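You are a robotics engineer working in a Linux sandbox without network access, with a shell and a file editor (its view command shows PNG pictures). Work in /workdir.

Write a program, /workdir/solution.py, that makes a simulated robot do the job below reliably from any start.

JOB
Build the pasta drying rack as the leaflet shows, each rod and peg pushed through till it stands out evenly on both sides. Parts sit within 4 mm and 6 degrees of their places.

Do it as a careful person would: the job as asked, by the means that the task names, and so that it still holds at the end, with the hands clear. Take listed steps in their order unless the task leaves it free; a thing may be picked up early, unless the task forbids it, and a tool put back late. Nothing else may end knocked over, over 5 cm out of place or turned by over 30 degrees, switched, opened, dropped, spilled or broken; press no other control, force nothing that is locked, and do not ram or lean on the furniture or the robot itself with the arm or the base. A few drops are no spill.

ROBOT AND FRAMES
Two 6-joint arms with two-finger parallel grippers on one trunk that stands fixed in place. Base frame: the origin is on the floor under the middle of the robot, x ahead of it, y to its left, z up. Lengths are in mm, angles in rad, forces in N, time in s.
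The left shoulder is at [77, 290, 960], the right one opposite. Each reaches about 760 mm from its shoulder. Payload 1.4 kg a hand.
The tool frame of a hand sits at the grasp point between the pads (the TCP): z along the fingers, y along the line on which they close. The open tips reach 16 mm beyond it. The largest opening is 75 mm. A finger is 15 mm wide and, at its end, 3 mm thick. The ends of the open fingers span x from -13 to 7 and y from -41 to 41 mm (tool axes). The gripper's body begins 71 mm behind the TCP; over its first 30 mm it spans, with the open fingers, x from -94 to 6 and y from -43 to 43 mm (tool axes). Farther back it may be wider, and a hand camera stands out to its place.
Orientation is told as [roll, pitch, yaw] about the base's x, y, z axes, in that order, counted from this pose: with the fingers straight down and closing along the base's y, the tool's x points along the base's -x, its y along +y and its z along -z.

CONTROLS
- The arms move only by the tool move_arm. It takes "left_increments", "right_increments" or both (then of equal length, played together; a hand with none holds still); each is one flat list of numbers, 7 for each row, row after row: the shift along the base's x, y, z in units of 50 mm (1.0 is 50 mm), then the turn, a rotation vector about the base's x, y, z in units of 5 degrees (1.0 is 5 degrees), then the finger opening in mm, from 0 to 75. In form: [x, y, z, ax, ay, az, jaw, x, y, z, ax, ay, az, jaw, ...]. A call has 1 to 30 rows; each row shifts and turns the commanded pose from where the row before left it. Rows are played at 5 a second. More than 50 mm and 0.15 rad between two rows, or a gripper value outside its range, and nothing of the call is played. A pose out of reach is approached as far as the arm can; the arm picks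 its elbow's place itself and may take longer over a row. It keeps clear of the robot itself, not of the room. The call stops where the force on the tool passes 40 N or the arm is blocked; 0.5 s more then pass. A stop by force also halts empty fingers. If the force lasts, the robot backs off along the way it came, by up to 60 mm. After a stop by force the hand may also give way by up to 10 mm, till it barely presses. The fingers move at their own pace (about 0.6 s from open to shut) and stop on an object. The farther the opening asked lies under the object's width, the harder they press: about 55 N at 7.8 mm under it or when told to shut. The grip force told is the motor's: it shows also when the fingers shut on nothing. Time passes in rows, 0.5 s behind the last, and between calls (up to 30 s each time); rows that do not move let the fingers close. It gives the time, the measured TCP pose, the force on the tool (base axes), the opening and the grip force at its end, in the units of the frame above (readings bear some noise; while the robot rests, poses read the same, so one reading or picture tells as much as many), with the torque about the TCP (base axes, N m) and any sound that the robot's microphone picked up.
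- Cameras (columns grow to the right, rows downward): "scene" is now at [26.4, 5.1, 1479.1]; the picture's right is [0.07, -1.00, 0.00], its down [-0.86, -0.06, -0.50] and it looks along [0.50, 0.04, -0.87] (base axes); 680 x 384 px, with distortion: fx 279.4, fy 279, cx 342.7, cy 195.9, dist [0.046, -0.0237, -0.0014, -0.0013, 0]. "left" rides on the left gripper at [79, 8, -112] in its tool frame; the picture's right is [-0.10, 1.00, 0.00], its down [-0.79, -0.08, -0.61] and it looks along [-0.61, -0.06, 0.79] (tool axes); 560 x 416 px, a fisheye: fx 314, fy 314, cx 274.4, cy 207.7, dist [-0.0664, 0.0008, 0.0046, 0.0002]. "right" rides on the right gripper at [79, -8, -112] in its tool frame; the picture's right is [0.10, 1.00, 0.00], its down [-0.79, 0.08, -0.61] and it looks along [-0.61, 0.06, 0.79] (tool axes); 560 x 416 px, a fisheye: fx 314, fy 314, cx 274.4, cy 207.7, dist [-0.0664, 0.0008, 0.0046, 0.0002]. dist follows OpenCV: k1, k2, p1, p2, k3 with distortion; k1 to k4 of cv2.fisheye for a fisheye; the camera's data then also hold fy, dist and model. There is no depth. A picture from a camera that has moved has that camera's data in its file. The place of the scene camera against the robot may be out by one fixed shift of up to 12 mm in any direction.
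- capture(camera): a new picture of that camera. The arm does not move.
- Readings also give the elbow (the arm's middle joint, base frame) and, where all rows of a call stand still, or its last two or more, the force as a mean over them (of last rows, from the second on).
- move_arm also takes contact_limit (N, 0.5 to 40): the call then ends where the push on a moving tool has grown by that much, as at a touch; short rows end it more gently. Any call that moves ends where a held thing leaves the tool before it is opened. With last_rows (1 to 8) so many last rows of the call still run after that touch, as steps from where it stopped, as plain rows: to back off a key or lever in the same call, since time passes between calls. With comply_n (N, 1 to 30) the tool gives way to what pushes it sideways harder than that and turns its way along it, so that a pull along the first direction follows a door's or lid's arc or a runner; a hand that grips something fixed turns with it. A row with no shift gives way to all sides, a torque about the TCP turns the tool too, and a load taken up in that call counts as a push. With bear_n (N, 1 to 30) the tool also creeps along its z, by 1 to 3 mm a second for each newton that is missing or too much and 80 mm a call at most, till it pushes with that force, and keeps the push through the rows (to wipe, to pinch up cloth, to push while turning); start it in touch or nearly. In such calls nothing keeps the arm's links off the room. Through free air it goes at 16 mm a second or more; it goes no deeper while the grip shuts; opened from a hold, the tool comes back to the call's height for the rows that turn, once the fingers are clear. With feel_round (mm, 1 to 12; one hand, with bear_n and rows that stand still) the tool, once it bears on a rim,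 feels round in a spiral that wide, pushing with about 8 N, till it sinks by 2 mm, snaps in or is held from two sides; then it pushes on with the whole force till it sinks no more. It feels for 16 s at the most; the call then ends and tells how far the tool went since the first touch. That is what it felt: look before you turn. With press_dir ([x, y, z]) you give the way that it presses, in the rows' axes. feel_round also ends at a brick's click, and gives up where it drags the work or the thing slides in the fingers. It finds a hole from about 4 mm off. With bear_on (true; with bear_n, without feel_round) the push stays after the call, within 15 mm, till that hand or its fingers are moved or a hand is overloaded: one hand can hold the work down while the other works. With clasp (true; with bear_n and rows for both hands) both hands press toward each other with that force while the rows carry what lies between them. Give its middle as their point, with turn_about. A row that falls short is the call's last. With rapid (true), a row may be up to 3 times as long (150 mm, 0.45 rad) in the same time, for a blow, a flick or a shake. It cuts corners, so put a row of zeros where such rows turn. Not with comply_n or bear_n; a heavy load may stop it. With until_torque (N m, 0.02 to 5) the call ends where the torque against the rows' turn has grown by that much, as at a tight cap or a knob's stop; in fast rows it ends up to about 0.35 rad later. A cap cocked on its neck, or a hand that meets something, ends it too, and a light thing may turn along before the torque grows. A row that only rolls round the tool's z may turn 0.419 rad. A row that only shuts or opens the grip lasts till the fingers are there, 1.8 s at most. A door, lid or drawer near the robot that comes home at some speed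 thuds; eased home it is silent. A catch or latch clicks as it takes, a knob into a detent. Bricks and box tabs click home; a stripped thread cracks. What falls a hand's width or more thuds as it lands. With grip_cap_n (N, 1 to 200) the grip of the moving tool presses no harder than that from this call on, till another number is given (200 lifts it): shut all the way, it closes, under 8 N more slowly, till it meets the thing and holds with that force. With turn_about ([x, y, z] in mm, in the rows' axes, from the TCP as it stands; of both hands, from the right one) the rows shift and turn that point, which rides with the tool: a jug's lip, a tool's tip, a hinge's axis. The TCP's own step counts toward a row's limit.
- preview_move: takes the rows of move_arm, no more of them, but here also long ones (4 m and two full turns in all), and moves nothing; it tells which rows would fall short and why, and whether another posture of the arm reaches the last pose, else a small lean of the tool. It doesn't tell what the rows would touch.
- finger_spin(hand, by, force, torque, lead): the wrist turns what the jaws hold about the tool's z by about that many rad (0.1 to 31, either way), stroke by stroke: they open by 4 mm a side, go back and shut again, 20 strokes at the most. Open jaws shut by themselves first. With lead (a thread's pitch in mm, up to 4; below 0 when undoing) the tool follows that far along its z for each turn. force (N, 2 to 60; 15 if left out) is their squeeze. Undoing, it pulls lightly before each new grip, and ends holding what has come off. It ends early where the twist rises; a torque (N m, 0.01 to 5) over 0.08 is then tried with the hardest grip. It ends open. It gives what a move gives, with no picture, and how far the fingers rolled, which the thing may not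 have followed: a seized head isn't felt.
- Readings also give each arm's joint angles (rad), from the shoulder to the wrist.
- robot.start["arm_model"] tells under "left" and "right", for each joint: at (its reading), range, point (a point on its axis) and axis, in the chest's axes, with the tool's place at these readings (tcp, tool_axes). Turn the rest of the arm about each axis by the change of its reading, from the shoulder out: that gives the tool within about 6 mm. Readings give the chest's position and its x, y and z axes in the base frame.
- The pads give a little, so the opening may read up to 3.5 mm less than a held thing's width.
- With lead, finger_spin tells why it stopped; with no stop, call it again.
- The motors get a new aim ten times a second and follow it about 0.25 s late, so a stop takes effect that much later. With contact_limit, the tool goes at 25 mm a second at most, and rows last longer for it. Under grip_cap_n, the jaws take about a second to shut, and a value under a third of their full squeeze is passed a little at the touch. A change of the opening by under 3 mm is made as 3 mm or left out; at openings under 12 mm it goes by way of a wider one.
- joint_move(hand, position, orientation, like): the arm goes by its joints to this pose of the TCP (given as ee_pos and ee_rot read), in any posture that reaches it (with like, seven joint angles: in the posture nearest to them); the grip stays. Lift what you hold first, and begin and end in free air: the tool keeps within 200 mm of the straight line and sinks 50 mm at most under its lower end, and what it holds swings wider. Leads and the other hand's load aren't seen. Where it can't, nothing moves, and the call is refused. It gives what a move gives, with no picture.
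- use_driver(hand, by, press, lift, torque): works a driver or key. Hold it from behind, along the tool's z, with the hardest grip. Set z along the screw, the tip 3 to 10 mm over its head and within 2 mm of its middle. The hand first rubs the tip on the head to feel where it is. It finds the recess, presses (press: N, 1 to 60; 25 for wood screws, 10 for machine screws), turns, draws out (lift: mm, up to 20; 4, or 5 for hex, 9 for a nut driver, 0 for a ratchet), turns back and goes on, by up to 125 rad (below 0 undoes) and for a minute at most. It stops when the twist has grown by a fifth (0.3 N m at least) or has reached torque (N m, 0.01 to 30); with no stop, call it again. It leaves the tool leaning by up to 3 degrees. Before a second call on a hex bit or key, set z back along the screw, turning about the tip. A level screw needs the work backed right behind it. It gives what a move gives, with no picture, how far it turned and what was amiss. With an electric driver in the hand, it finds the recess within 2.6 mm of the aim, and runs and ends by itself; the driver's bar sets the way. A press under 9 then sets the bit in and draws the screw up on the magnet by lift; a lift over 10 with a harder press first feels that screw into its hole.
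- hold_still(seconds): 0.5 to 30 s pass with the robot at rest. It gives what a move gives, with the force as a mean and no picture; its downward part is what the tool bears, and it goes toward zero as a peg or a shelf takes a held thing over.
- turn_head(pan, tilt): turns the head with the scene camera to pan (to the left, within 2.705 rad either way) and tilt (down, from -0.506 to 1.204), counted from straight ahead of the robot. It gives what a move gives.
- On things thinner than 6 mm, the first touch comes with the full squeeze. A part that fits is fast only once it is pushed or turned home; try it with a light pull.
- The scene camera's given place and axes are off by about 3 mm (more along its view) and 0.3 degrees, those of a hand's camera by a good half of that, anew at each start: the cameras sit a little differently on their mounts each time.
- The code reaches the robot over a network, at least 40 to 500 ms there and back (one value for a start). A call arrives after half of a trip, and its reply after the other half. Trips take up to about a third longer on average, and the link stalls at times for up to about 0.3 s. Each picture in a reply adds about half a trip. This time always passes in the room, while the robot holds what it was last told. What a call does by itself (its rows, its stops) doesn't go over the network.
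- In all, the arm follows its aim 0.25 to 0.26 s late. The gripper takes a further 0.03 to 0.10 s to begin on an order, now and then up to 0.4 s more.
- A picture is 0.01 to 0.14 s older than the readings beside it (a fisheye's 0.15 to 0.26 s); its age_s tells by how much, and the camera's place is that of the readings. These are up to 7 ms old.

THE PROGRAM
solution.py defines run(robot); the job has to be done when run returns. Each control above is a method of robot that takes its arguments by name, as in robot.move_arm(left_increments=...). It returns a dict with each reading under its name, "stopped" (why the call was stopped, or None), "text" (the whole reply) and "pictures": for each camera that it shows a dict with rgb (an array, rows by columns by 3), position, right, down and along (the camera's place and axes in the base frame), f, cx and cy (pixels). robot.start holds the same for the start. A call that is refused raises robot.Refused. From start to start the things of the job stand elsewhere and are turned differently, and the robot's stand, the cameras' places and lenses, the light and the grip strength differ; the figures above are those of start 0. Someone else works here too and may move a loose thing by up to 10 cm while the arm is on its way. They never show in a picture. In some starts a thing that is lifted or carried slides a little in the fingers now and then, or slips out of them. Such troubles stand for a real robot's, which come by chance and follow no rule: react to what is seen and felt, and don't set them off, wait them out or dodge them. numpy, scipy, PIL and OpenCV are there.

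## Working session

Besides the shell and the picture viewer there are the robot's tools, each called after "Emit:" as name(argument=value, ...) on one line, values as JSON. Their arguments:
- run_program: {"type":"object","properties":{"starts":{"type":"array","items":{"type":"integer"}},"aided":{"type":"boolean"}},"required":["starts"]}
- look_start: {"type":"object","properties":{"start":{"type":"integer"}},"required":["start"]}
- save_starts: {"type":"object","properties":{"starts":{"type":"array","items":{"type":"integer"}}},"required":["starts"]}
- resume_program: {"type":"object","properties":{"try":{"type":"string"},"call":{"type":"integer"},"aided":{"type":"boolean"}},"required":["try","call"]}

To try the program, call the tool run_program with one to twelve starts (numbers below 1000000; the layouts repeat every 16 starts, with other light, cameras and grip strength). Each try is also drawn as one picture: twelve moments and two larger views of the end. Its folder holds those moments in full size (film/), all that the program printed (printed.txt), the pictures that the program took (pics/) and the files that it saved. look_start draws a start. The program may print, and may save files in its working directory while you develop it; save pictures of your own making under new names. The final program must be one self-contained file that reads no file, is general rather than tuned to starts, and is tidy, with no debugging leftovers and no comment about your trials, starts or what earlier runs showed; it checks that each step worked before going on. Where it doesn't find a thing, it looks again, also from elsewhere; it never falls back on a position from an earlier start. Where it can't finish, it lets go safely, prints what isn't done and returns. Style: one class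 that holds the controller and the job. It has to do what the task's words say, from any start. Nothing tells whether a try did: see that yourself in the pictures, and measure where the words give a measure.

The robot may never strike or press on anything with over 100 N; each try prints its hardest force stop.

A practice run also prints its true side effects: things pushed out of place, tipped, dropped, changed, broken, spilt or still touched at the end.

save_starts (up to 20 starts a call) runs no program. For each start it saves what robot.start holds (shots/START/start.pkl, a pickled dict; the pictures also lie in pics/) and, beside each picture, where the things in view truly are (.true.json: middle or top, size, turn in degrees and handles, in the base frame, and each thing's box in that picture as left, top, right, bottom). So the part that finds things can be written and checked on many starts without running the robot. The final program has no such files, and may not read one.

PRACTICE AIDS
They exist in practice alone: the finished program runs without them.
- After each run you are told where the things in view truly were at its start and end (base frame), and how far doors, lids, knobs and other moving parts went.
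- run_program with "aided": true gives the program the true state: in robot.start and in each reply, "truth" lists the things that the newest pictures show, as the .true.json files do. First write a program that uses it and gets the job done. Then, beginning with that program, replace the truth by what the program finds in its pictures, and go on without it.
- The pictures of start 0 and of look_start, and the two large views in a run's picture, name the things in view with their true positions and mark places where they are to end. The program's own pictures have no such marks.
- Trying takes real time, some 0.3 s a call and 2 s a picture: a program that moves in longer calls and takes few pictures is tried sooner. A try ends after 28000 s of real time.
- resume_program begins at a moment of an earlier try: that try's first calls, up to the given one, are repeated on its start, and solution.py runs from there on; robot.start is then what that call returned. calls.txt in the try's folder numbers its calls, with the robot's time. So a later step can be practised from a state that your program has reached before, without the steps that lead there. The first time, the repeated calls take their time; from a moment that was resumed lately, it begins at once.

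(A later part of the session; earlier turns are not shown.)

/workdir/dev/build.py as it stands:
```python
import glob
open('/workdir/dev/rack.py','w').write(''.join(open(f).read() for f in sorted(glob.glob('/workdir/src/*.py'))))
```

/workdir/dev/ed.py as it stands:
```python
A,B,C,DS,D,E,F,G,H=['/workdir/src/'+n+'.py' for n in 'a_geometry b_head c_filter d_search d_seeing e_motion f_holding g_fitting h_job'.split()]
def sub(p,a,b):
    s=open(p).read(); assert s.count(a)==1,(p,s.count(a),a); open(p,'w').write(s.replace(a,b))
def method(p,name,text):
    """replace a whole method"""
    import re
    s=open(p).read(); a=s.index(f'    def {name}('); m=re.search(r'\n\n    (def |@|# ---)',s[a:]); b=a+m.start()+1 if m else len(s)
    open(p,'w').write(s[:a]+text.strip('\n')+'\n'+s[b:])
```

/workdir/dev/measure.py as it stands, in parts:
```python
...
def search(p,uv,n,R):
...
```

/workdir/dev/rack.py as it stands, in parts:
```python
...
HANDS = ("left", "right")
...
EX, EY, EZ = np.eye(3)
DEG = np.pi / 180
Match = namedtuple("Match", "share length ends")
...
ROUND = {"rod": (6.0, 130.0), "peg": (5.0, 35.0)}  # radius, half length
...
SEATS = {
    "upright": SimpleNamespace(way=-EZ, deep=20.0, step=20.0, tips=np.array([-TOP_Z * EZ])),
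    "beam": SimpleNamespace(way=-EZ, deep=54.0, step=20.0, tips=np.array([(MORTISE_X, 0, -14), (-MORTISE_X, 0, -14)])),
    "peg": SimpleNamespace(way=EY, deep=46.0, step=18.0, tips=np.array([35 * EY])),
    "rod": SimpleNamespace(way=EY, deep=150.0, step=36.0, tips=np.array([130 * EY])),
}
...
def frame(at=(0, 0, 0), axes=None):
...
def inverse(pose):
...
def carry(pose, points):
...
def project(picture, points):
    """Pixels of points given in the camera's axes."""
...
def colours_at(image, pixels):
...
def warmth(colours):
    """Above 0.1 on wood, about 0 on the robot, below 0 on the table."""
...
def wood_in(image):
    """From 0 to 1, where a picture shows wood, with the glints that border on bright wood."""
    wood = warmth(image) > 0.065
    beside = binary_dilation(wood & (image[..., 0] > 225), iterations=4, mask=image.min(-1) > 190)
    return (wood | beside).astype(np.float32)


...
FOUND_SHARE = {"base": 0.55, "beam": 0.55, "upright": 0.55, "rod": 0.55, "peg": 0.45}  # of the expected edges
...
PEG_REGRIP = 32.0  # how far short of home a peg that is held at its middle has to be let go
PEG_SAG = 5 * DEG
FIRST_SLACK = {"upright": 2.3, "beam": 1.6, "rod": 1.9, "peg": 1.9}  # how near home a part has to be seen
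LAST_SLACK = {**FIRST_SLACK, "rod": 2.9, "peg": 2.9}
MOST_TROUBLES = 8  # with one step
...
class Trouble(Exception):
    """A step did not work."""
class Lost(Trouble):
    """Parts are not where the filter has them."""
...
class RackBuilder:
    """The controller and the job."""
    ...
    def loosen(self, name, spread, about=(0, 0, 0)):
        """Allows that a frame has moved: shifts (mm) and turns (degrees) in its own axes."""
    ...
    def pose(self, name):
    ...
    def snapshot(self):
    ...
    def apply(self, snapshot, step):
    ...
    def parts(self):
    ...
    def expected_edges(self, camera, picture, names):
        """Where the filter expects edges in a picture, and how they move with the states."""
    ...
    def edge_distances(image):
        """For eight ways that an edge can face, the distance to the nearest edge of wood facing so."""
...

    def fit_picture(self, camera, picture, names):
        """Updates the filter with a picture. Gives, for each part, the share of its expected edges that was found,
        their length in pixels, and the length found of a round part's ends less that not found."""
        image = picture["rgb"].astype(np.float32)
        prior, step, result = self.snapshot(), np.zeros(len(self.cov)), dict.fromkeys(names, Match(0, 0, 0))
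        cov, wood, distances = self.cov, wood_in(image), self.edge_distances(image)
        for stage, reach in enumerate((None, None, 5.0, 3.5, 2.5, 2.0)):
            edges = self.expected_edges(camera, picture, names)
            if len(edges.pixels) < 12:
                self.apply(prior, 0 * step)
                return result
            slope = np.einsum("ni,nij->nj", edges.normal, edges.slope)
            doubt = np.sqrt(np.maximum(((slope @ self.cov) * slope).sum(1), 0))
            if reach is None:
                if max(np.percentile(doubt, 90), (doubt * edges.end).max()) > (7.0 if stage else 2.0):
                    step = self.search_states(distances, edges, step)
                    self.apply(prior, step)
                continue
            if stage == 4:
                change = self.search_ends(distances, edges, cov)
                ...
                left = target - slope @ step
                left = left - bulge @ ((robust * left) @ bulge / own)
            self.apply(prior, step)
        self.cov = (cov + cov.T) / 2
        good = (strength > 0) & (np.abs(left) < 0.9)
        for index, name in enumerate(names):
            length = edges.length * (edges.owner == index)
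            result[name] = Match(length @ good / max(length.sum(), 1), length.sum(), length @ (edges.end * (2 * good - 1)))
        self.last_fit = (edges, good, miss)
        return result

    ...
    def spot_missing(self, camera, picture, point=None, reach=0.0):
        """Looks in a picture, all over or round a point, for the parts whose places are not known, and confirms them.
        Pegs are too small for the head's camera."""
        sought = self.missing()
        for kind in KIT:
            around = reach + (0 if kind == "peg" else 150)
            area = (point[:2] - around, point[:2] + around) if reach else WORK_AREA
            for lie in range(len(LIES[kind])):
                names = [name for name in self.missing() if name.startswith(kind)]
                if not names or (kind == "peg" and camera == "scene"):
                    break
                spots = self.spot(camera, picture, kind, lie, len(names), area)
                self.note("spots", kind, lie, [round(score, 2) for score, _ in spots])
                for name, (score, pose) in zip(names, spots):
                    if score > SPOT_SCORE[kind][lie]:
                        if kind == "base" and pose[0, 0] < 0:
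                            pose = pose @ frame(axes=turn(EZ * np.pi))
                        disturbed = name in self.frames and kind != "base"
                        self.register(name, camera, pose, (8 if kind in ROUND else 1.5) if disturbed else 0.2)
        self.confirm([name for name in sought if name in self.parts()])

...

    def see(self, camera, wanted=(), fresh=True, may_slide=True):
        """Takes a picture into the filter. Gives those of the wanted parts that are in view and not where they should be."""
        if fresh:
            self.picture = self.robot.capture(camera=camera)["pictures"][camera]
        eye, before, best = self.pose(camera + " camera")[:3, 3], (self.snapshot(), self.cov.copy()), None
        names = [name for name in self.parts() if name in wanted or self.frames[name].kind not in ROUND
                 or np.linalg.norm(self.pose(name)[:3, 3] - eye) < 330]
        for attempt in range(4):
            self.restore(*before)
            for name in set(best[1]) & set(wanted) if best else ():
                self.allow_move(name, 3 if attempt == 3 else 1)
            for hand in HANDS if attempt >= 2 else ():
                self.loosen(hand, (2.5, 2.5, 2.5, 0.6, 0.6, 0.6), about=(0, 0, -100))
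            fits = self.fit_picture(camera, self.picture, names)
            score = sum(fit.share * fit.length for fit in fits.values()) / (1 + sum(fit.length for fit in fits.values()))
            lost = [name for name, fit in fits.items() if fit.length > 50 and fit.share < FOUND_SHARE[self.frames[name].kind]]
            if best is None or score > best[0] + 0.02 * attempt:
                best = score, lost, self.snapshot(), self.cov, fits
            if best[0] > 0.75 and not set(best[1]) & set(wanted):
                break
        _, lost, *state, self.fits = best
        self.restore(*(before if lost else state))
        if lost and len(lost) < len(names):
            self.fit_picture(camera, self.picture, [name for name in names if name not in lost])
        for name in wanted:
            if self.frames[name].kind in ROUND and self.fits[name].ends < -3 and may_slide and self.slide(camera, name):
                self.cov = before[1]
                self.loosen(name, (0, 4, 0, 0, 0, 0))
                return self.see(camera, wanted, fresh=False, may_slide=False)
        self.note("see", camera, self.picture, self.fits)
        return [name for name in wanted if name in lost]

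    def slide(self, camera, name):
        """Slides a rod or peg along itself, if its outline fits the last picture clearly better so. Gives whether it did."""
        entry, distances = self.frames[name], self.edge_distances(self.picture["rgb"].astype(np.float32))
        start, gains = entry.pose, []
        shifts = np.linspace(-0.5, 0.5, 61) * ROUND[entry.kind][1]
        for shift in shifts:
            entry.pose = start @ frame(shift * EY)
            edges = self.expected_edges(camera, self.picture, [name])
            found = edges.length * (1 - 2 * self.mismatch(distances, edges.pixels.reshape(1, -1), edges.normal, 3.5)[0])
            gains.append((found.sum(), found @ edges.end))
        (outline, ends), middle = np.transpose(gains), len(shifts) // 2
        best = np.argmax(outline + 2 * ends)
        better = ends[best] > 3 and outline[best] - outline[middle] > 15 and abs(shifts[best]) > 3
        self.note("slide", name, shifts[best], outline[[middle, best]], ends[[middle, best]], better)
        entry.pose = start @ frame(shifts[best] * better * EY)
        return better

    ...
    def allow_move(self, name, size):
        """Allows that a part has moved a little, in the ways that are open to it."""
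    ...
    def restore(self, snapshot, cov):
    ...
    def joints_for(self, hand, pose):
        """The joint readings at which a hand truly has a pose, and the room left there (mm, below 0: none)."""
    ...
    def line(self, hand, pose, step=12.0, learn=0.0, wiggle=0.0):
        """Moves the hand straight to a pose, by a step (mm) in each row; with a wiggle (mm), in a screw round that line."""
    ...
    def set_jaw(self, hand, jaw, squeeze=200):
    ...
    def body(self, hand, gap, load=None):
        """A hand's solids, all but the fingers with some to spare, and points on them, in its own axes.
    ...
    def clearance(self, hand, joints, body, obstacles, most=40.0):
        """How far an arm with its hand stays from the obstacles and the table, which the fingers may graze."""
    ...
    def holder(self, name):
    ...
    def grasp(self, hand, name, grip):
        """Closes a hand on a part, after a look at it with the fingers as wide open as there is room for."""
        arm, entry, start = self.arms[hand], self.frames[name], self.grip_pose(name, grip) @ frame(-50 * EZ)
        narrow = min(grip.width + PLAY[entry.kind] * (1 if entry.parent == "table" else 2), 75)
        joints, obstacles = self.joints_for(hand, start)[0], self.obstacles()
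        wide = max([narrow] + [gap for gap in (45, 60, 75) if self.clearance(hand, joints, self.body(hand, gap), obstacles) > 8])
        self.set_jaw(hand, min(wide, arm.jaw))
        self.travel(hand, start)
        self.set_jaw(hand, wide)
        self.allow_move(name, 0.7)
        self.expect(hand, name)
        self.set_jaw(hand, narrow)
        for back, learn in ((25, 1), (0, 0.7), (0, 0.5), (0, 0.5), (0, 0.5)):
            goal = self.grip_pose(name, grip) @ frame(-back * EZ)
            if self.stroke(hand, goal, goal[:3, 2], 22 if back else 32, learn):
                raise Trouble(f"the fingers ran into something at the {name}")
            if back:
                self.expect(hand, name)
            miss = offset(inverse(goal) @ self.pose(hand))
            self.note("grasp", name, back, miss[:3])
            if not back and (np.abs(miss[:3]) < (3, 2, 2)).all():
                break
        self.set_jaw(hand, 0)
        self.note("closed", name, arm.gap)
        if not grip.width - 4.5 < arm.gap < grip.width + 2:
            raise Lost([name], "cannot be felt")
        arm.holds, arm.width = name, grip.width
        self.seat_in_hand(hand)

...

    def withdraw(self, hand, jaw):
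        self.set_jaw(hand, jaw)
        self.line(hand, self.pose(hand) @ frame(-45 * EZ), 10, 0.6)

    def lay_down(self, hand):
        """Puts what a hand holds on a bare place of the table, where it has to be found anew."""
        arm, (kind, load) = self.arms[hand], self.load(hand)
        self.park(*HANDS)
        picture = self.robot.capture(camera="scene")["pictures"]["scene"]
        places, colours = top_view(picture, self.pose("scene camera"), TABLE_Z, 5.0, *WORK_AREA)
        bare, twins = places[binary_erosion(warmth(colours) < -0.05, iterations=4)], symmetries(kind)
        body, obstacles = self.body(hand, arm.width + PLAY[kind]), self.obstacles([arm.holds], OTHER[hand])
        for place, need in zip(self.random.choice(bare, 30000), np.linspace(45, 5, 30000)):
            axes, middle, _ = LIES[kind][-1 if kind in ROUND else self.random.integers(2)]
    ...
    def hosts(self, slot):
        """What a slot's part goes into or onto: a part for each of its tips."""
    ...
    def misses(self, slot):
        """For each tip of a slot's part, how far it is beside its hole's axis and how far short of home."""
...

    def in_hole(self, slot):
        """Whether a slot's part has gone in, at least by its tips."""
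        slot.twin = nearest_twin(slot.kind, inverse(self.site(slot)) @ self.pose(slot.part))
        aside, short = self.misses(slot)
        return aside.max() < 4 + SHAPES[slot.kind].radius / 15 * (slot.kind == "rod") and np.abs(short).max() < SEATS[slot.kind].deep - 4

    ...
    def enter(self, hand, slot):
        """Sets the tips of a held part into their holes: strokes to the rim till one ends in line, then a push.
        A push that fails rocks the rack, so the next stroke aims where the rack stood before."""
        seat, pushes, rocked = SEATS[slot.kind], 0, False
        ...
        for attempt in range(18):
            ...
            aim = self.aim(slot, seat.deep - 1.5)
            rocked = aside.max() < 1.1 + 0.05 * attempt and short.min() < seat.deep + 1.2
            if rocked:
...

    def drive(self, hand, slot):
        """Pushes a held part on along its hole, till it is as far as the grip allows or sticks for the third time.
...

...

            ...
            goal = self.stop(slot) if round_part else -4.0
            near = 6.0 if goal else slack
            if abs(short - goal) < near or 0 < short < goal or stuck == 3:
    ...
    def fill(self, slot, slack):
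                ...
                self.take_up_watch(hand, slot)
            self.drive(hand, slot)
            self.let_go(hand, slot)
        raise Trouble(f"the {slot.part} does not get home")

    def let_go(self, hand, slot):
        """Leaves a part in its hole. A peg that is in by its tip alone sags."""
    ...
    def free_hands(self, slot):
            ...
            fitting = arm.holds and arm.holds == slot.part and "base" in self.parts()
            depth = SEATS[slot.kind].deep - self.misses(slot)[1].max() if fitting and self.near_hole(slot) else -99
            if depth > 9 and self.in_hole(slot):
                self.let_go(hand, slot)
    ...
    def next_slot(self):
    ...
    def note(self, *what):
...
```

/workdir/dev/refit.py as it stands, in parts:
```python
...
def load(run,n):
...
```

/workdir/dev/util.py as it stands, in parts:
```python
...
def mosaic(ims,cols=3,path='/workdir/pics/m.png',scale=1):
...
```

```bash
cd /workdir/dev; export OMP_NUM_THREADS=1 OPENBLAS_NUM_THREADS=1; cat t45.py; cat t43.py; cat > t49.py <<'E'
from refit import *
ims=[]
for n in (563,582,596):
    c,cam,r=load('036_start55',n); im=c.picture['rgb'].astype(np.float32)
    p=project(c.picture,carry(inverse(c.pose(cam+' camera'))@c.pose('rod 4'),np.arange(-110,130,20)[:,None]*EY))
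    print(n,colours_at(im,p[:,None])[:,0].round().astype(int).tolist())
    wood=warmth(im)>0.065; white=im.min(-1)>190
    t=time.time(); thin=white&~binary_opening(white,iterations=8)
    new=binary_dilation(wood&(im[...,0]>225),iterations=60,mask=thin); print(time.time()-t)
    o=c.picture['rgb'].copy(); old=wood_in(im)>0
    o[new&~old]=(255,0,255); o[old&~wood]=(0,255,0); ims+= [o[::-1,::-1]]
for run,n in (('036_start55',273),('036_start55',614),('036_start55',229)):
    c,cam,r=load(run,n); im=c.picture['rgb'].astype(np.float32)
    wood=warmth(im)>0.065; white=im.min(-1)>190
    thin=white&~binary_opening(white,iterations=8)
    new=binary_dilation(wood&(im[...,0]>225),iterations=60,mask=thin)
    o=c.picture['rgb'].copy(); old=wood_in(im)>0
    o[new&~old]=(255,0,255); o[old&~wood]=(0,255,0); ims+= [o[::-1,::-1]]
mosaic(ims,3)
E
python t49.py; sed -n '/^\[33[0-9]\]/,$p' ../runs/036_start59/log.txt | head -50 | cut -c1-200
```

```text
"""A/B of wood_in over runs"""
from refit import *
import rack
os.chdir('/tmp'); new=rack.wood_in; old=lambda im:(warmth(im)>0.065).astype(np.float32)
for run in sys.argv[1:]:
    d=glob.glob(f'/workdir/runs/{run}*')[0]; N=sorted(int(f.split('pic')[-1][:-4]) for f in glob.glob(d+'/ck/pic*.pkl'))[5::9]; S={}
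    for n in N:
        res=[]
        for f in (old,new):
            rack.wood_in=f
            try: c,cam,r=load(run,n)
            except Exception: continue
            c.note=lambda *a:None; c.see(cam,[],fresh=False); res.append(c.fits)
        for k,v in (res[0].items() if res else ()):
            if v.length>50 and res[1][k].length>50: S.setdefault(k.split()[0],[]).append((v.share,res[1][k].share))
    print(run,' '.join('%s %.2f>%.2f(%d,-%d)'%(k[:2],*np.mean(v,0),len(v),(np.diff(v)<-.1).sum()) for k,v in S.items()),flush=True)
"""refit several sees of a run: t43.py RUN n..."""
from refit import *
os.chdir('/tmp'); ims=[]
for n in sys.argv[2:]:
    c,cam,r=load(sys.argv[1],int(n)); c.quiet=True; slot=c.next_slot(); W=[slot.part,*c.hosts(slot)]; c.note=lambda *a:a[0]=="slide" and print(*a)
    b=c.pose(W[0]); t=time.time(); lost=c.see(cam,W,fresh=False); t=time.time()-t
    print(n,cam,lost,np.round(c.fits[W[0]],2),offset(inverse(b)@c.pose(W[0]))*(1,1,1,57,57,57),'%.1f s'%t)
    c.fit_picture(cam,c.picture,c.parts()); ims.append(overlay(c,cam,c.picture))
mosaic(ims[:9])
563 [[249, 248, 244], [255, 255, 254], [255, 255, 255], [255, 255, 253], [255, 255, 250], [253, 255, 241], [255, 255, 241], [255, 255, 238], [255, 255, 235], [255, 251, 210], [253, 229, 184], [234, 202, 154]]
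0.009551286697387695
582 [[240, 240, 235], [255, 255, 255], [252, 251, 252], [253, 254, 254], [255, 255, 255], [255, 253, 252], [255, 254, 254], [255, 254, 255], [255, 255, 255], [252, 251, 222], [253, 241, 193], [247, 216, 169]]
0.010063886642456055
596 [[244, 237, 212], [255, 255, 250], [254, 255, 251], [252, 252, 249], [255, 255, 240], [255, 255, 235], [255, 253, 241], [255, 255, 247], [255, 255, 245], [255, 251, 212], [255, 247, 210], [247, 219, 172]]
0.009718656539916992
[332] hints [(np.float64(0.93), array([ 625., -114.])), (np.float64(0.62), array([ 490., -273.])), (np.float64(0.75), array([704., -69.])), (np.float64(0.73), array([806.,  24.])), (np.float64(0.61), 
[335] spots peg 0 [np.float64(0.62)]
[337] see right bae:0.99/469 up0:0.97/602 pe1:0.59/212
[339] tip peg 0 [   7.87  -98.36 -211.05] [ 0.25 -0.    1.59] [5.87 0.66 5.15]
Trouble: the peg 0 cannot be taken in the expected place.
[340] hints [(np.float64(0.94), array([ 625., -114.])), (np.float64(0.61), array([ 490., -276.])), (np.float64(0.75), array([798.,  26.])), (np.float64(0.75), array([706., -70.])), (np.float64(0.61), 
[343] spots peg 0 [np.float64(0.63), np.float64(0.61)]
[345] see right bae:0.98/570 pe0:0.52/178
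[346] tip peg 0 [ -32.78 -131.65 -212.56] [ -0.1   -0.01 -10.49] [5.4  1.07 4.78]
[349] see right bae:0.62/52 ro0:0.98/823 pe0:0.63/220
[352] see right pe0:0.53/255
[352] grasp peg 0 25 [ 1.38  6.15 -4.47]
[353] grasp peg 0 0 [  9.11  21.02 -12.82]
[354] grasp peg 0 0 [  9.81  20.94 -10.26]
[355] grasp peg 0 0 [11.2  17.4  -8.59]
[356] grasp peg 0 0 [10.1  16.96 -8.51]
[357] closed peg 0 0.0
Trouble: the peg 0 cannot be felt in the expected place.
[364] hints [(np.float64(0.9), array([ 589., -213.])), (np.float64(0.62), array([ 490., -276.])), (np.float64(0.75), array([716., -69.])), (np.float64(0.75), array([802.,  24.])), (np.float64(0.61), a
[368] spots peg 0 [np.float64(0.67), np.float64(0.18)]
[368] spots peg 1 [np.float64(0.65)]
[370] see right bae:1.00/477 up0:0.93/542 pe0:0.59/188
[372] spots peg 0 [np.float64(0.1)]
[372] spots peg 1 [np.float64(0.88)]
[376] tip peg 1 [  40.38  -98.02 -221.7 ] [-0.7  -0.06 -9.89] [3.96 1.4  2.36]
Trouble: the peg 1 cannot be taken in the expected place.
[377] hints [(np.float64(0.89), array([ 589., -213.])), (np.float64(0.61), array([ 490., -276.])), (np.float64(0.76), array([802.,  24.])), (np.float64(0.75), array([715., -69.])), (np.float64(0.6), a
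[379] spots peg 0 [np.float64(0.65), np.float64(0.17)]
[379] spots peg 1 [np.float64(0.65)]
[381] see right bae:1.00/473 up0:0.94/542 pe0:0.64/180
[383] spots peg 0 [np.float64(0.1)]
[383] spots peg 1 [np.float64(0.87)]
[385] see right bae:0.98/497 up0:0.98/561 pe1:0.68/179
[387] tip peg 0 [ -78.74 -223.8  -212.51] [-1.63 -0.11 -7.28] [5.04 0.74 5.84]
[389] see right ro0:0.99/488 pe0:0.55/208
[392] slide peg 0 -4.666666666666668 [-134.16 -105.06] [-25.81   2.2 ] False
[392] see right ro0:0.97/590 pe0:0.41/252
Trouble: the peg 0 cannot be seen in the expected place.
[395] hints [(np.float64(0.89), array([ 589., -213.])), (np.float64(0.62), array([ 490., -276.])), (np.float64(0.76), array([802.,  24.])), (np.float64(0.75), array([715., -69.])), (np.float64(0.6), a
[398] spots peg 0 [np.float64(0.67), np.float64(0.17)]
[398] spots peg 1 [np.float64(0.65)]
[402] spots peg 0 [np.float64(0.1)]
[402] spots peg 1 [np.float64(0.88)]
[405] tip peg 1 [  35.2   -98.42 -222.68] [-3.43 -0.19 -6.28] [3.73 1.2  2.22]
Trouble: the peg 1 cannot be taken in the expected place.
[406] hints [(np.float64(0.89), array([ 589., -213.])), (np.float64(0.62), array([ 490., -276.])), (np.float64(0.76), array([802.,  24.])), (np.float64(0.75), array([715., -69.])), (np.float64(0.61), 
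[408] spots peg 0 [np.float64(0.67), np.float64(0.17)]
[408] spots peg 1 [np.float64(0.65)]
[412] spots peg 0 [np.float64(0.12)]
[412] spots peg 1 [np.float64(0.88)]
```

View /workdir/pics/m.png

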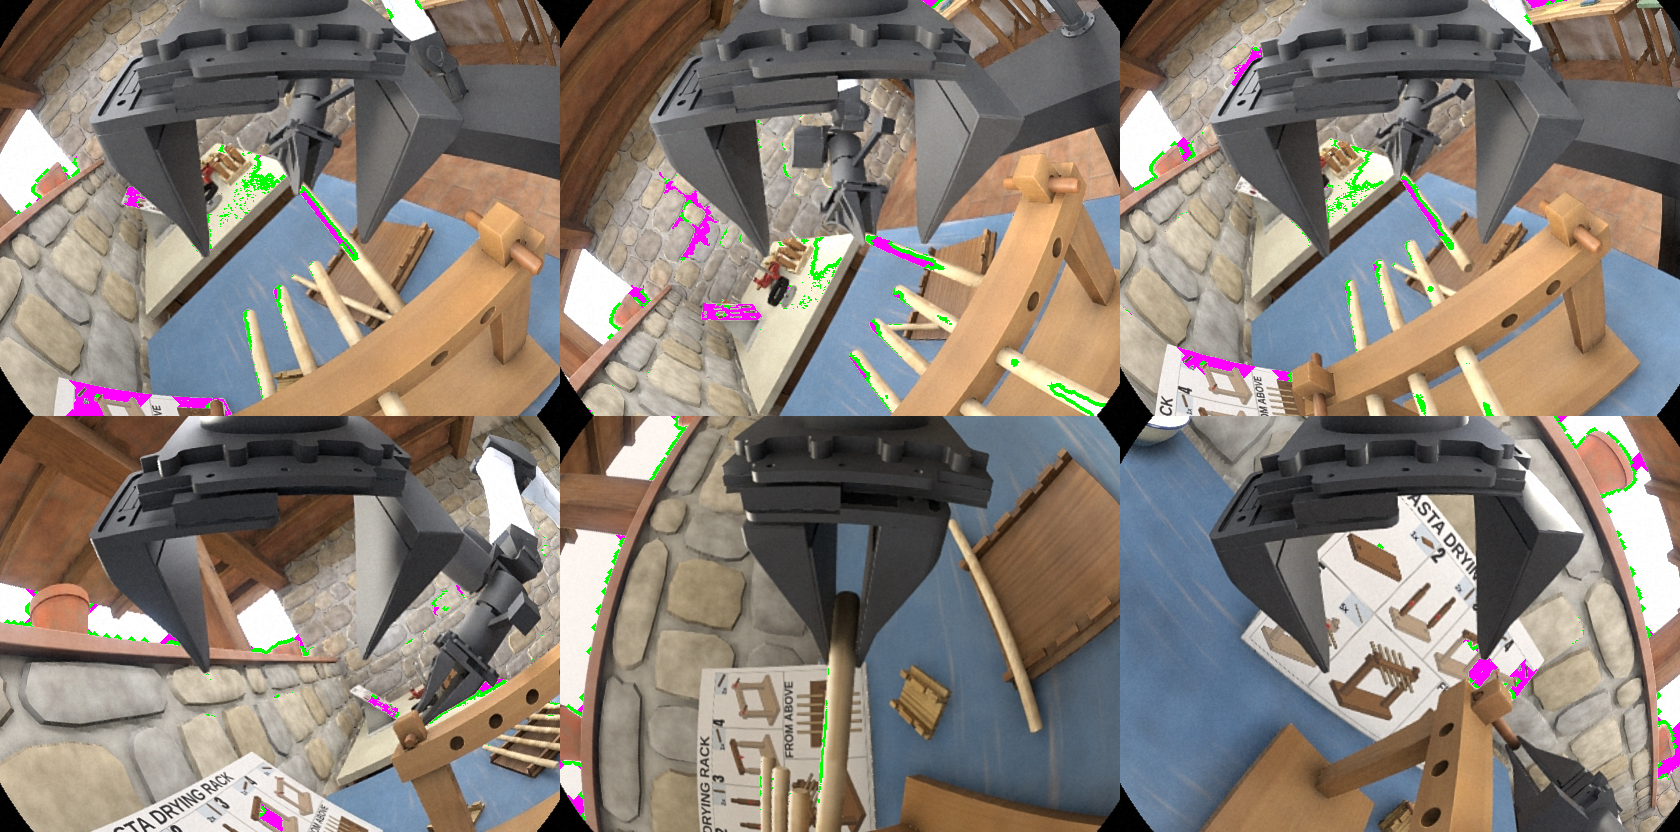

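```bash
cd /workdir/dev; export OMP_NUM_THREADS=1 OPENBLAS_NUM_THREADS=1; cp -r ../src ../src_036; cp rack.py rack036.py; cat > e3.py <<'E'
from ed import *
sub(A,'''    wood = warmth(image) > 0.065
    beside = binary_dilation(wood & (image[..., 0] > 225), iterations=4, mask=image.min(-1) > 190)
    return (wood | beside).astype(np.float32)''','''    wood, pale, white = warmth(image) > 0.065, image.min(-1) > 190, image.min(-1) > 232
    glints = binary_dilation(wood & (image[..., 0] > 225), iterations=3, mask=pale)
    glints = binary_dilation(glints, iterations=60, mask=white & ~binary_opening(white, iterations=8))
    return (wood | binary_dilation(glints, mask=pale)).astype(np.float32)''')
method(D,'see','''
    def see(self, camera, wanted=(), fresh=True, may_slide=True):
        """Takes a picture into the filter. Gives those of the wanted parts that are in view and not where they should be."""
        if fresh:
            self.picture = self.robot.capture(camera=camera)["pictures"][camera]
        eye, before = self.pose(camera + " camera")[:3, 3], self.cov.copy()
        names = [name for name in self.parts() if name in wanted or self.frames[name].kind not in ROUND
                 or np.linalg.norm(self.pose(name)[:3, 3] - eye) < 330]
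        self.fits = self.fit_best(camera, names, wanted)
        for name in wanted:
            kind = self.frames[name].kind
            free = kind == "rod" or kind == "peg" and not self.holder(name)
            if may_slide and free and self.fits[name].ends < -3 and self.slide(camera, name):
                self.cov = before
                self.loosen(name, (0, 4, 0, 0, 0, 0))
                return self.see(camera, wanted, fresh=False, may_slide=False)
        self.note("see", camera, self.picture, self.fits)
        return [name for name in wanted if name in self.not_found(self.fits)]

    def not_found(self, fits):
        return [name for name, fit in fits.items() if fit.length > 50 and fit.share < FOUND_SHARE[self.frames[name].kind]]

    def fit_best(self, camera, names, wanted):
        """Fits the last picture; while that fails, allows more and more that the wanted parts and the hands have moved.
        Parts that are still not found are left out of the fit."""
        start, before, best = self.snapshot(), self.cov.copy(), None
        for attempt in range(4):
            self.restore(start, before)
            for name in sorted(set(best.lost) & {"base", *wanted}) if best else ():
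                self.allow_move(name, 3 if attempt == 3 else 1)
            for hand in HANDS if attempt >= 2 else ():
                self.loosen(hand, (2.5, 2.5, 2.5, 0.6, 0.6, 0.6), about=(0, 0, -100))
            prior, fits = self.cov.copy(), self.fit_picture(camera, self.picture, names)
            score = sum(fit.share * fit.length for fit in fits.values()) / (1 + sum(fit.length for fit in fits.values()))
            if best is None or score > best.score + 0.02 * attempt:
                best = SimpleNamespace(score=score, fits=fits, lost=self.not_found(fits), prior=prior,
                                       state=(self.snapshot(), self.cov))
            if best.score > 0.75 and not set(best.lost) & set(wanted):
                break
        found = [name for name in names if name not in best.lost]
        self.restore(*((start, best.prior if found else before) if best.lost else best.state))
        return {**best.fits, **self.fit_picture(camera, self.picture, found)} if best.lost and found else best.fits
''')
sub(D,"better = ends[best] > 3 and outline[best] - outline[middle] > 15","better = ends[best] > 3 and outline[best] > max(outline[middle] + 15, 0)")
sub(DS,"(8 if kind in ROUND else 1.5) if disturbed","(8 if kind == \"rod\" else 1.5) if disturbed")
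method(F,'withdraw','''
    def withdraw(self, hand, jaw):
        """Opens a hand and draws it back as far as there is room, then opens it wider if that takes the fingers clear."""
        self.set_jaw(hand, jaw)
        obstacles = self.obstacles()

        def room(back, gap, enough):
            joints = self.joints_for(hand, self.pose(hand) @ frame(-back * EZ))[0]
            return self.clearance(hand, joints, self.body(hand, gap), obstacles, enough)

        self.line(hand, self.pose(hand) @ frame(-max((45, 30, 15), key=lambda back: room(back, jaw, 2)) * EZ), 10, 0.6)
        self.set_jaw(hand, max((jaw, (jaw + 75) / 2, 75), key=lambda gap: room(0, gap, 17) // 2))
''')
sub(F,'''            if not back and (np.abs(miss[:3]) < (3, 2, 2)).all():
                break
''','''            if not back and np.abs(miss[:3]).max() > 12:
                raise Lost([name], "cannot be reached")
            if not back and (np.abs(miss[:3]) < (3, 2, 2)).all():
                break
''')
sub(G,"short.min() < seat.deep + 1.2","short.min() < seat.deep + 1.2 + 0.3 * attempt")
sub(G,"near = 6.0 if goal else slack","near = 4.0 if goal else slack")
sub(G,'''            self.drive(hand, slot)
            self.let_go(hand, slot)
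''','''            self.drive(hand, slot)
            if self.depth(slot) < FIRM_DEPTH:
                raise Trouble(f"the {slot.part} sticks at the rim")
            self.let_go(hand, slot)
''')
sub(G,'''    def in_hole(self, slot):''','''    def depth(self, slot):
        return SEATS[slot.kind].deep - self.misses(slot)[1].max()

    def in_hole(self, slot):''')
sub(H,'''depth = SEATS[slot.kind].deep - self.misses(slot)[1].max() if fitting''','''depth = self.depth(slot) if fitting''')
sub(H,"if depth > 9 and","if depth >= FIRM_DEPTH and")
sub(B if 'PEG_SAG =' in open(B).read() else A,"PEG_SAG = 5 * DEG\n","PEG_SAG = 5 * DEG\nFIRM_DEPTH = 9.0  # from this far in, a part stays in its hole by itself\n")
E
python e3.py && python build.py && grep -n "stuck == 3" -B3 -A3 rack.py | head -20
cat > t50.py <<'E'
"""A/B of see: old module vs new on the same checkpoints; t50.py RUN n.. or RUN /step"""
from refit import *
import rack036
os.chdir('/tmp'); run=sys.argv[1]; d=glob.glob(f'/workdir/runs/{run}*')[0]
N=sorted(int(f.split('pic')[-1][:-4]) for f in glob.glob(d+'/ck/pic*.pkl'))[5::int(sys.argv[2][1:])] if sys.argv[2][0]=='/' else map(int,sys.argv[2:])
for n in N:
    out=[]
    for old in (1,0):
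        try: c,cam,r=load(run,n)
        except Exception: break
        if old: o=rack036.RackBuilder.__new__(rack036.RackBuilder); o.__dict__.update(c.__dict__); c=o
        c.note=lambda *a:None; slot=c.next_slot()
        if not slot or not slot.part: break
        W=[slot.part,*c.hosts(slot)]; t=time.time(); lost=c.see(cam,W,fresh=False); t=time.time()-t
        c.in_hole(slot); m=c.misses(slot); s=c.snapshot(),c.cov.copy(); c.cov=c.cov*1e-4; chk=c.fit_picture(cam,c.picture,W)
        out.append('%s %s chk %s aside %.1f short %.1f %.1fs'%(lost,[round(float(c.fits[w].share),2) for w in W],[round(float(chk[w].share),2) for w in W],m[0].max(),m[1].max(),t))
    if len(out)==2: print(n,cam,' => '.join(out),flush=True)
E
python t50.py 036_start55 557 561 563 565 578 582 584 594 596 613 614 616 620 623 624 626 632 635 636
```

```text
1727-        for _ in range(12):
1728-            goal = self.stop(slot) if round_part else -4.0
1729-            near = 4.0 if goal else slack
1730:            if abs(short - goal) < near or 0 < short < goal or stuck == 3:
1731-                return
1732-            if round_part:
1733-                self.set_jaw(hand, 0, LIGHT_GRIP)
557 left [] [0.58, 0.99] chk [0.58, 0.99] aside 1.9 short 180.2 0.4s => [] [0.86, 0.99] chk [0.86, 0.99] aside 1.9 short 180.2 0.4s
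561 left ['rod 4'] [0.49, 0.93] chk [0.48, 0.93] aside 1.8 short 180.0 1.6s => [] [0.73, 0.93] chk [0.73, 0.94] aside 1.8 short 180.1 0.3s
563 left ['rod 4'] [0.51, 0.94] chk [0.47, 0.94] aside 1.1 short 154.7 1.3s => [] [0.72, 0.94] chk [0.71, 0.94] aside 1.4 short 154.9 0.3s
565 left ['rod 4'] [0.54, 0.94] chk [0.54, 0.94] aside 1.2 short 155.1 1.3s => [] [0.73, 0.94] chk [0.72, 0.94] aside 1.3 short 155.1 0.2s
578 left ['rod 4'] [0.52, 0.96] chk [0.52, 0.95] aside 3.7 short 178.8 1.4s => [] [0.84, 0.96] chk [0.84, 0.96] aside 3.8 short 179.0 0.6s
582 left ['rod 4'] [0.53, 0.97] chk [0.45, 0.97] aside 0.5 short 153.6 1.5s => [] [0.81, 0.97] chk [0.8, 0.97] aside 0.5 short 153.7 0.3s
584 left ['rod 4'] [0.4, 0.97] chk [0.42, 0.97] aside 0.6 short 153.7 1.1s => [] [0.71, 0.97] chk [0.71, 0.97] aside 0.7 short 153.7 0.2s
594 left ['rod 4'] [0.53, 0.96] chk [0.07, 0.96] aside 1.2 short 178.4 1.5s => [] [0.83, 0.96] chk [0.83, 0.96] aside 2.1 short 178.8 0.3s
596 left ['rod 4'] [0.44, 0.98] chk [0.14, 0.98] aside 1.4 short 178.2 1.5s => [] [0.72, 0.98] chk [0.72, 0.98] aside 1.7 short 178.6 0.4s
613 left [] [0.83, 0.91] chk [0.83, 0.9] aside 3.1 short 104.0 1.3s => [] [0.77, 0.89] chk [0.77, 0.89] aside 3.5 short 93.8 0.9s
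614 right [] [1.0, 0.0] chk [1.0, 1.0] aside 3.3 short 103.9 0.8s => [] [0.98, 0.0] chk [0.98, 0.0] aside 2.6 short 115.0 0.7s
616 left [] [0.72, 0.86] chk [0.75, 0.86] aside 1.5 short 103.6 0.5s => [] [0.78, 0.86] chk [0.79, 0.86] aside 1.5 short 103.7 0.6s
620 left [] [0.78, 0.84] chk [0.77, 0.85] aside 2.0 short 65.3 1.2s => [] [0.77, 0.85] chk [0.78, 0.87] aside 1.9 short 60.4 0.6s
623 left [] [0.87, 0.79] chk [0.8, 0.25] aside 3.6 short 37.3 0.4s => ['beam'] [0.8, 0.25] chk [0.8, 0.25] aside 3.7 short 37.2 0.5s
624 right [] [1.0, 0.7] chk [1.0, 0.69] aside 2.1 short 57.4 0.7s => [] [1.0, 0.7] chk [1.0, 0.7] aside 2.1 short 57.5 1.1s
626 left [] [0.83, 0.86] chk [0.82, 0.85] aside 1.1 short 53.0 0.4s => [] [0.83, 0.85] chk [0.82, 0.85] aside 1.1 short 53.0 0.5s
632 left [] [0.9, 0.97] chk [0.93, 0.96] aside 6.7 short 15.8 0.4s => [] [0.93, 0.96] chk [0.93, 0.96] aside 6.7 short 15.8 0.4s
635 left [] [0.87, 0.87] chk [0.87, 0.85] aside 3.8 short 17.1 0.7s => [] [0.87, 0.87] chk [0.87, 0.86] aside 5.3 short 17.2 0.6s
636 right [] [0.8, 0.87] chk [0.8, 0.86] aside 4.8 short 17.9 1.1s => [] [0.8, 0.88] chk [0.8, 0.86] aside 4.8 short 17.9 1.4s
```

```bash
cd /workdir/dev; export OMP_NUM_THREADS=1 OPENBLAS_NUM_THREADS=1; cat > e3.py <<'E'
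from ed import *
sub(C,'''    def fit_picture(self, camera, picture, names):
        """Updates the filter with a picture. Gives, for each part, the share of its expected edges that was found,
        their length in pixels, and the length found of a round part's ends less that not found."""
        image = picture["rgb"].astype(np.float32)
        prior, step, result = self.snapshot(), np.zeros(len(self.cov)), dict.fromkeys(names, Match(0, 0, 0))
        cov, wood, distances = self.cov, wood_in(image), self.edge_distances(image)
        for stage, reach in enumerate((None, None, 5.0, 3.5, 2.5, 2.0)):
            edges = self.expected_edges(camera, picture, names)
            if len(edges.pixels) < 12:
                self.apply(prior, 0 * step)
                return result
''','''    def fit_picture(self, camera, picture, names, guess=None):
        """Updates the filter with a picture, from a guess at the change of the states or else after a search.
        Gives that change and, for each part, the share of its expected edges that was found,
        their length in pixels, and the length found of a round part's ends less that not found."""
        image, prior, result = picture["rgb"].astype(np.float32), self.snapshot(), dict.fromkeys(names, Match(0, 0, 0))
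        cov, wood, distances = self.cov, wood_in(image), self.edge_distances(image)
        step = np.zeros(len(cov)) if guess is None else guess
        self.apply(prior, step)
        for stage, reach in list(enumerate((None, None, 5.0, 3.5, 2.5, 2.0)))[0 if guess is None else 2:]:
            edges = self.expected_edges(camera, picture, names)
            if len(edges.pixels) < 12:
                self.apply(prior, 0 * step)
                return 0 * step, result
''')
sub(C,'''        self.last_fit = (edges, good, miss)
        return result''','''        self.last_fit = (edges, good, miss)
        return step, result''')
sub(D,'''            prior, fits = self.cov.copy(), self.fit_picture(camera, self.picture, names)
''','''            prior = self.cov.copy()
            step, fits = self.fit_picture(camera, self.picture, names)
''')
sub(D,'''lost=self.not_found(fits), prior=prior,
                                       state=(self.snapshot(), self.cov))''','''lost=self.not_found(fits), prior=prior, step=step, cov=self.cov)''')
sub(D,'''        self.restore(*((start, best.prior if found else before) if best.lost else best.state))
        return {**best.fits, **self.fit_picture(camera, self.picture, found)} if best.lost and found else best.fits
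''','''        if not best.lost:
            self.apply(start, best.step)
            self.cov = best.cov
        else:
            self.restore(start, best.prior if found else before)
            best.fits.update(self.fit_picture(camera, self.picture, found, best.step)[1] if found else {})
        return best.fits
''')
E
python e3.py && python build.py; grep -n "fit_picture" *.py | grep -v "^rack"; sed -i 's/chk=c.fit_picture(cam,c.picture,W)/chk=c.fit_picture(cam,c.picture,W); chk=chk if old else chk[1]/' t50.py
python t50.py 036_start55 613 614 620 623 ; python t50.py 036_start59 143 146 156 158 160 163 165; python t50.py 036_start58 /7 | awk '{print substr($0,1,200)}'
```

```text
e1.py:83:sub(C,'''    def fit_picture(self''','''    def search_ends(self, distances, edges, cov):
e1.py:98:    def fit_picture(self''')
e3.py:2:sub(C,'''    def fit_picture(self, camera, picture, names):
e3.py:13:''','''    def fit_picture(self, camera, picture, names, guess=None):
e3.py:30:sub(D,'''            prior, fits = self.cov.copy(), self.fit_picture(camera, self.picture, names)
e3.py:32:            step, fits = self.fit_picture(camera, self.picture, names)
e3.py:37:        return {**best.fits, **self.fit_picture(camera, self.picture, found)} if best.lost and found else best.fits
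e3.py:43:            best.fits.update(self.fit_picture(camera, self.picture, found, best.step)[1] if found else {})
refit.py:17:    c.fit_picture(cam,pic,c.parts()); b=overlay(c,cam,pic,z)
t1.py:5:    p=log[0][1]['pictures'][cam]; print(cam,fmt(c.fit_picture(cam,p,c.parts()))); ims.append(overlay(c,cam,p))
t1.py:9:        res=c.fit_picture(cam,p,c.parts()); o=offset(inverse(b)@c.pose(cam)); print(cam,round(time.time()-t,2),o[:3],o[3:]/DEG,fmt(res)); ims.append(overlay(c,cam,p))
t2.py:21:            c.apply(s0,np.zeros(len(c0))); c.cov=c0.copy(); res=c.fit_picture(cam,p,names)
t21.py:15:print(c.fit_picture(cam,c.picture,c.parts())[name])
t43.py:8:    c.fit_picture(cam,c.picture,c.parts()); ims.append(overlay(c,cam,c.picture))
t50.py:15:        c.in_hole(slot); m=c.misses(slot); s=c.snapshot(),c.cov.copy(); c.cov=c.cov*1e-4; chk=c.fit_picture(cam,c.picture,W)
t7.py:9:        res=c.fit_picture(cam,p,[n for n in c.parts() if 'peg' not in n])
613 left [] [0.83, 0.91] chk [0.83, 0.9] aside 3.1 short 104.0 1.9s => [] [0.77, 0.89] chk [0.77, 0.89] aside 3.5 short 93.8 1.2s
614 right [] [1.0, 0.0] chk [1.0, 1.0] aside 3.3 short 103.9 1.2s => [] [0.98, 0.0] chk [0.98, 0.0] aside 2.6 short 115.0 1.0s
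620 left [] [0.78, 0.84] chk [0.77, 0.85] aside 2.0 short 65.3 1.6s => [] [0.77, 0.85] chk [0.78, 0.87] aside 1.9 short 60.4 0.8s
623 left [] [0.87, 0.79] chk [0.8, 0.25] aside 3.6 short 37.3 0.6s => [] [0.9, 0.81] chk [0.88, 0.83] aside 5.8 short 48.5 0.4s
143 left ['upright 0'] [0.95, 0.0, 0.36] chk [0.95, 0.0, 0.16] aside 210.9 short -191.3 1.2s => ['upright 0'] [0.96, 0.0, 0.29] chk [0.96, 0.0, 0.24] aside 238.7 short -189.3 1.2s
146 left ['upright 0'] [0.93, 0.0, 0.42] chk [0.95, 0.0, 0.21] aside 211.4 short -191.3 1.1s => ['upright 0'] [0.93, 0.0, 0.19] chk [0.94, 0.0, 0.21] aside 235.7 short -192.1 1.1s
156 right [] [0.94, 0.69, 0.0] chk [0.94, 0.7, 0.0] aside 8.2 short 84.9 0.8s => [] [0.94, 0.69, 0.0] chk [0.94, 0.7, 0.0] aside 8.2 short 84.9 1.0s
158 right ['upright 0'] [0.87, 0.43, 0.0] chk [0.86, 0.14, 0.0] aside 7.6 short 84.7 1.5s => ['upright 0'] [0.87, 0.5, 0.0] chk [0.86, 0.14, 0.0] aside 7.6 short 84.7 1.8s
160 right ['upright 0'] [0.95, 0.35, 0.0] chk [0.95, 0.24, 0.0] aside 7.7 short 84.6 1.5s => [] [0.95, 0.81, 1.0] chk [0.95, 0.8, 1.0] aside 37.4 short 83.1 1.4s
163 right ['upright 1'] [0.93, 0.0, 0.35] chk [0.93, 0.0, 0.14] aside 7.9 short 84.6 1.5s => ['upright 1'] [0.93, 0.0, 0.35] chk [0.93, 0.0, 0.18] aside 7.7 short 84.3 1.6s
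165 right ['upright 0', 'upright 1'] [0.91, 0.33, 0.33] chk [0.91, 0.33, 0.26] aside 8.0 short 84.5 1.1s => ['upright 0', 'upright 1'] [0.91, 0.33, 0.33] chk [0.91, 0.33, 0.26] aside 8.0 short 84.5 1.2s
48 left [] [0.92, 0.95] chk [0.91, 0.95] aside 12.5 short 37.1 0.3s => [] [0.92, 0.95] chk [0.91, 0.95] aside 12.5 short 37.1 0.3s
59 left [] [0.94, 0.96] chk [0.94, 0.96] aside 1.6 short 20.3 0.2s => [] [0.94, 0.96] chk [0.94, 0.96] aside 1.6 short 20.3 0.3s
69 right [] [0.93, 0.0] chk [0.93, 0.0] aside 1.1 short 3.6 0.2s => [] [0.93, 0.0] chk [0.93, 0.0] aside 1.1 short 3.6 0.2s
92 right [] [0.97, 1.0] chk [0.97, 1.0] aside 276.5 short 133.9 0.4s => [] [0.97, 1.0] chk [0.97, 1.0] aside 276.5 short 133.9 0.4s
112 right [] [0.93, 0.0] chk [0.93, 0.0] aside 3.0 short 21.6 0.2s => [] [0.93, 0.0] chk [0.93, 0.0] aside 3.0 short 21.6 0.2s
124 left [] [0.96, 0.97] chk [0.96, 0.97] aside 0.3 short 0.3 0.2s => [] [0.96, 0.97] chk [0.96, 0.97] aside 0.3 short 0.3 0.3s
146 left [] [0.97, 0.96, 0.0] chk [0.97, 0.96, 0.0] aside 5.6 short 81.1 0.3s => [] [0.97, 0.96, 0.0] chk [0.97, 0.96, 0.0] aside 5.6 short 81.1 0.3s
157 right [] [0.91, 0.0, 0.0] chk [0.91, 0.0, 0.0] aside 0.7 short 44.3 0.2s => [] [0.91, 0.0, 0.0] chk [0.91, 0.0, 0.0] aside 0.7 short 44.3 0.3s
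169 left [] [0.93, 1.0, 0.93] chk [0.93, 1.0, 0.92] aside 0.4 short 0.0 0.3s => [] [0.93, 1.0, 0.93] chk [0.93, 1.0, 0.92] aside 0.4 short 0.0 0.3s
190 right [] [1.0, 0.89] chk [1.0, 0.89] aside 2.0 short 53.5 0.2s => [] [1.0, 0.89] chk [1.0, 0.89] aside 2.0 short 53.5 0.3s
201 left [] [1.0, 0.96] chk [1.0, 0.96] aside 0.3 short 32.2 0.3s => [] [1.0, 0.96] chk [1.0, 0.96] aside 0.3 short 32.2 0.3s
220 left [] [0.95, 0.96] chk [0.95, 0.96] aside 0.2 short 31.6 0.3s => [] [0.95, 0.96] chk [0.95, 0.96] aside 0.2 short 31.6 0.3s
234 left [] [0.81, 0.91] chk [0.75, 0.91] aside 0.7 short 0.1 0.3s => [] [0.81, 0.91] chk [0.75, 0.91] aside 0.7 short 0.1 0.3s
256 left [] [0.56, 0.92] chk [0.59, 0.92] aside 3.6 short 75.0 0.3s => [] [0.56, 0.92] chk [0.59, 0.92] aside 3.6 short 75.0 0.4s
267 left [] [0.56, 0.89] chk [0.56, 0.89] aside 2.7 short 45.5 0.6s => [] [0.56, 0.89] chk [0.56, 0.89] aside 2.7 short 45.5 0.2s
278 right ['peg 1'] [0.0, 0.88] chk [0.0, 0.88] aside 0.1 short 38.0 2.2s => ['peg 1'] [0.0, 0.88] chk [0.0, 0.88] aside 0.1 short 38.0 2.2s
296 right ['peg 1'] [0.19, 0.85] chk [0.16, 0.85] aside 0.7 short 41.8 1.7s => ['peg 1'] [0.19, 0.85] chk [0.16, 0.85] aside 0.7 short 41.8 2.1s
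310 right ['peg 1'] [0.06, 0.89] chk [0.21, 0.9] aside 0.7 short 41.8 2.6s => ['peg 1'] [0.06, 0.9] chk [0.21, 0.9] aside 0.7 short 41.8 2.1s
336 right [] [1.0, 0.95] chk [1.0, 0.95] aside 2.3 short 76.8 0.3s => [] [1.0, 0.95] chk [1.0, 0.95] aside 2.3 short 76.8 0.3s
347 right [] [0.92, 0.93] chk [0.92, 0.93] aside 1.6 short 44.7 0.2s => [] [0.92, 0.93] chk [0.92, 0.93] aside 1.6 short 44.7 0.2s
358 left [] [1.0, 0.93] chk [1.0, 0.93] aside 0.6 short 33.5 0.2s => [] [1.0, 0.93] chk [1.0, 0.93] aside 0.6 short 33.5 0.2s
382 right [] [0.84, 0.93] chk [0.84, 0.93] aside 0.1 short 21.0 0.3s => [] [0.84, 0.93] chk [0.84, 0.93] aside 0.1 short 21.0 0.3s
393 left [] [0.65, 0.94] chk [0.65, 0.94] aside 1.3 short -1.9 0.2s => [] [0.65, 0.94] chk [0.65, 0.94] aside 1.3 short -1.9 0.2s
410 right [] [1.0, 0.0] chk [1.0, 0.0] aside 286.1 short 255.9 0.2s => [] [1.0, 0.0] chk [1.0, 0.0] aside 286.1 short 255.9 0.2s
429 left [] [1.0, 0.94] chk [1.0, 0.94] aside 0.8 short 148.6 0.2s => [] [1.0, 0.94] chk [1.0, 0.94] aside 0.8 short 148.6 0.3s
440 right [] [0.96, 0.0] chk [0.96, 0.0] aside 0.5 short 68.9 0.2s => [] [0.96, 0.0] chk [0.96, 0.0] aside 0.5 short 68.9 0.2s
452 left [] [1.0, 0.97] chk [0.99, 0.97] aside 1.1 short -0.4 0.4s => [] [1.0, 0.97] chk [0.99, 0.97] aside 1.1 short -0.4 0.4s
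474 left [] [0.7, 0.87] chk [0.7, 0.87] aside 2.9 short 155.3 0.2s => [] [0.7, 0.87] chk [0.7, 0.87] aside 2.9 short 155.3 0.3s
485 right [] [0.97, 0.0] chk [0.97, 0.0] aside 0.2 short 102.7 0.2s => [] [0.97, 0.0] chk [0.97, 0.0] aside 0.2 short 102.7 0.3s
497 left [] [0.87, 0.87] chk [0.87, 0.87] aside 0.6 short 1.8 0.3s => [] [0.87, 0.87] chk [0.87, 0.87] aside 0.6 short 1.8 0.4s
518 left [] [0.81, 0.9] chk [0.83, 0.9] aside 3.2 short 175.9 0.3s => [] [0.81, 0.9] chk [0.83, 0.9] aside 3.2 short 175.9 0.4s
530 right [] [0.98, 0.0] chk [0.98, 0.0] aside 2.2 short 150.2 0.2s => [] [0.98, 0.0] chk [0.98, 0.0] aside 2.2 short 150.2 0.2s
542 left [] [0.95, 0.87] chk [0.95, 0.87] aside 0.1 short 105.4 0.3s => [] [0.95, 0.87] chk [0.95, 0.87] aside 0.1 short 105.4 0.4s
552 right [] [0.95, 0.91] chk [0.95, 0.91] aside 1.9 short 1.3 0.2s => [] [0.95, 0.91] chk [0.95, 0.91] aside 1.9 short 1.3 0.2s
574 left [] [0.87, 0.94] chk [0.87, 0.94] aside 4.0 short 176.1 0.3s => [] [0.87, 0.94] chk [0.87, 0.94] aside 4.0 short 176.1 0.3s
585 right [] [0.96, 0.0] chk [0.96, 0.0] aside 0.4 short 135.8 0.2s => [] [0.96, 0.0] chk [0.96, 0.0] aside 0.4 short 135.8 0.2s
597 left [] [0.98, 0.9] chk [0.98, 0.9] aside 2.1 short 1.7 0.4s => [] [0.98, 0.9] chk [0.98, 0.9] aside 2.1 short 1.7 0.4s
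614 right [] [0.95, 0.0] chk [0.94, 0.0] aside 204.2 short 243.8 0.5s => [] [0.95, 0.0] chk [0.94, 0.0] aside 204.2 short 243.8 0.6s
633 right [] [0.99, 0.0] chk [0.99, 0.0] aside 0.6 short 150.3 0.2s => [] [0.99, 0.0] chk [0.99, 0.0] aside 0.6 short 150.3 0.2s
645 left [] [0.97, 0.89] chk [0.97, 0.89] aside 0.3 short 34.8 0.4s => [] [0.97, 0.89] chk [0.97, 0.89] aside 0.3 short 34.8 0.4s
656 left [] [0.96, 0.92] chk [0.96, 0.92] aside 0.8 short -0.3 0.3s => [] [0.96, 0.92] chk [0.96, 0.92] aside 0.8 short -0.3 0.4s
668 left [] [0.75, 0.92] chk [0.73, 0.92] aside 1.1 short -0.6 0.3s => [] [0.75, 0.92] chk [0.73, 0.92] aside 1.1 short -0.6 0.4s
676 right [] [0.86, 0.93] chk [0.86, 0.94] aside 0.4 short 2.0 0.8s => [] [0.86, 0.93] chk [0.86, 0.93] aside 0.4 short 2.0 0.7s
```

```bash
cd /workdir/dev; export OMP_NUM_THREADS=1 OPENBLAS_NUM_THREADS=1; timeout 570 python sim.py 2 2>&1 | cut -c1-300
```

```text
L0 s2 base [559.  46.] yaw -5 ok 43s HANDOVER up | HANDOVER up
L1 s2 base [ 517. -121.] yaw -14 ok 42s HANDOVER up
L2 s2 base [409. -81.] yaw 4 ok 38s 
L3 s2 base [421.  91.] yaw -23 ok 52s HANDOVER up | HANDOVER up
L4 s2 base [479.  59.] yaw 12 ok 38s HANDOVER up
L5 s2 base [450. -25.] yaw 20 ok 34s HANDOVER be
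L6 s2 base [557. -41.] yaw 14 ok 45s HANDOVER up | HANDOVER up
L7 s2 base [507. -36.] yaw -13 ok 53s HANDOVER up
L8 s2 base [ 546. -106.] yaw -8 ok 40s HANDOVER up | HANDOVER up
L9 s2 base [560. -60.] yaw -5 ok 50s HANDOVER up | HANDOVER up | HANDOVER be
L10 s2 base [ 550. -123.] yaw -4 ok 48s HANDOVER up | HANDOVER up
L11 s2 base [518.  61.] yaw 4 ok 60s HANDOVER up | HANDOVER up
```

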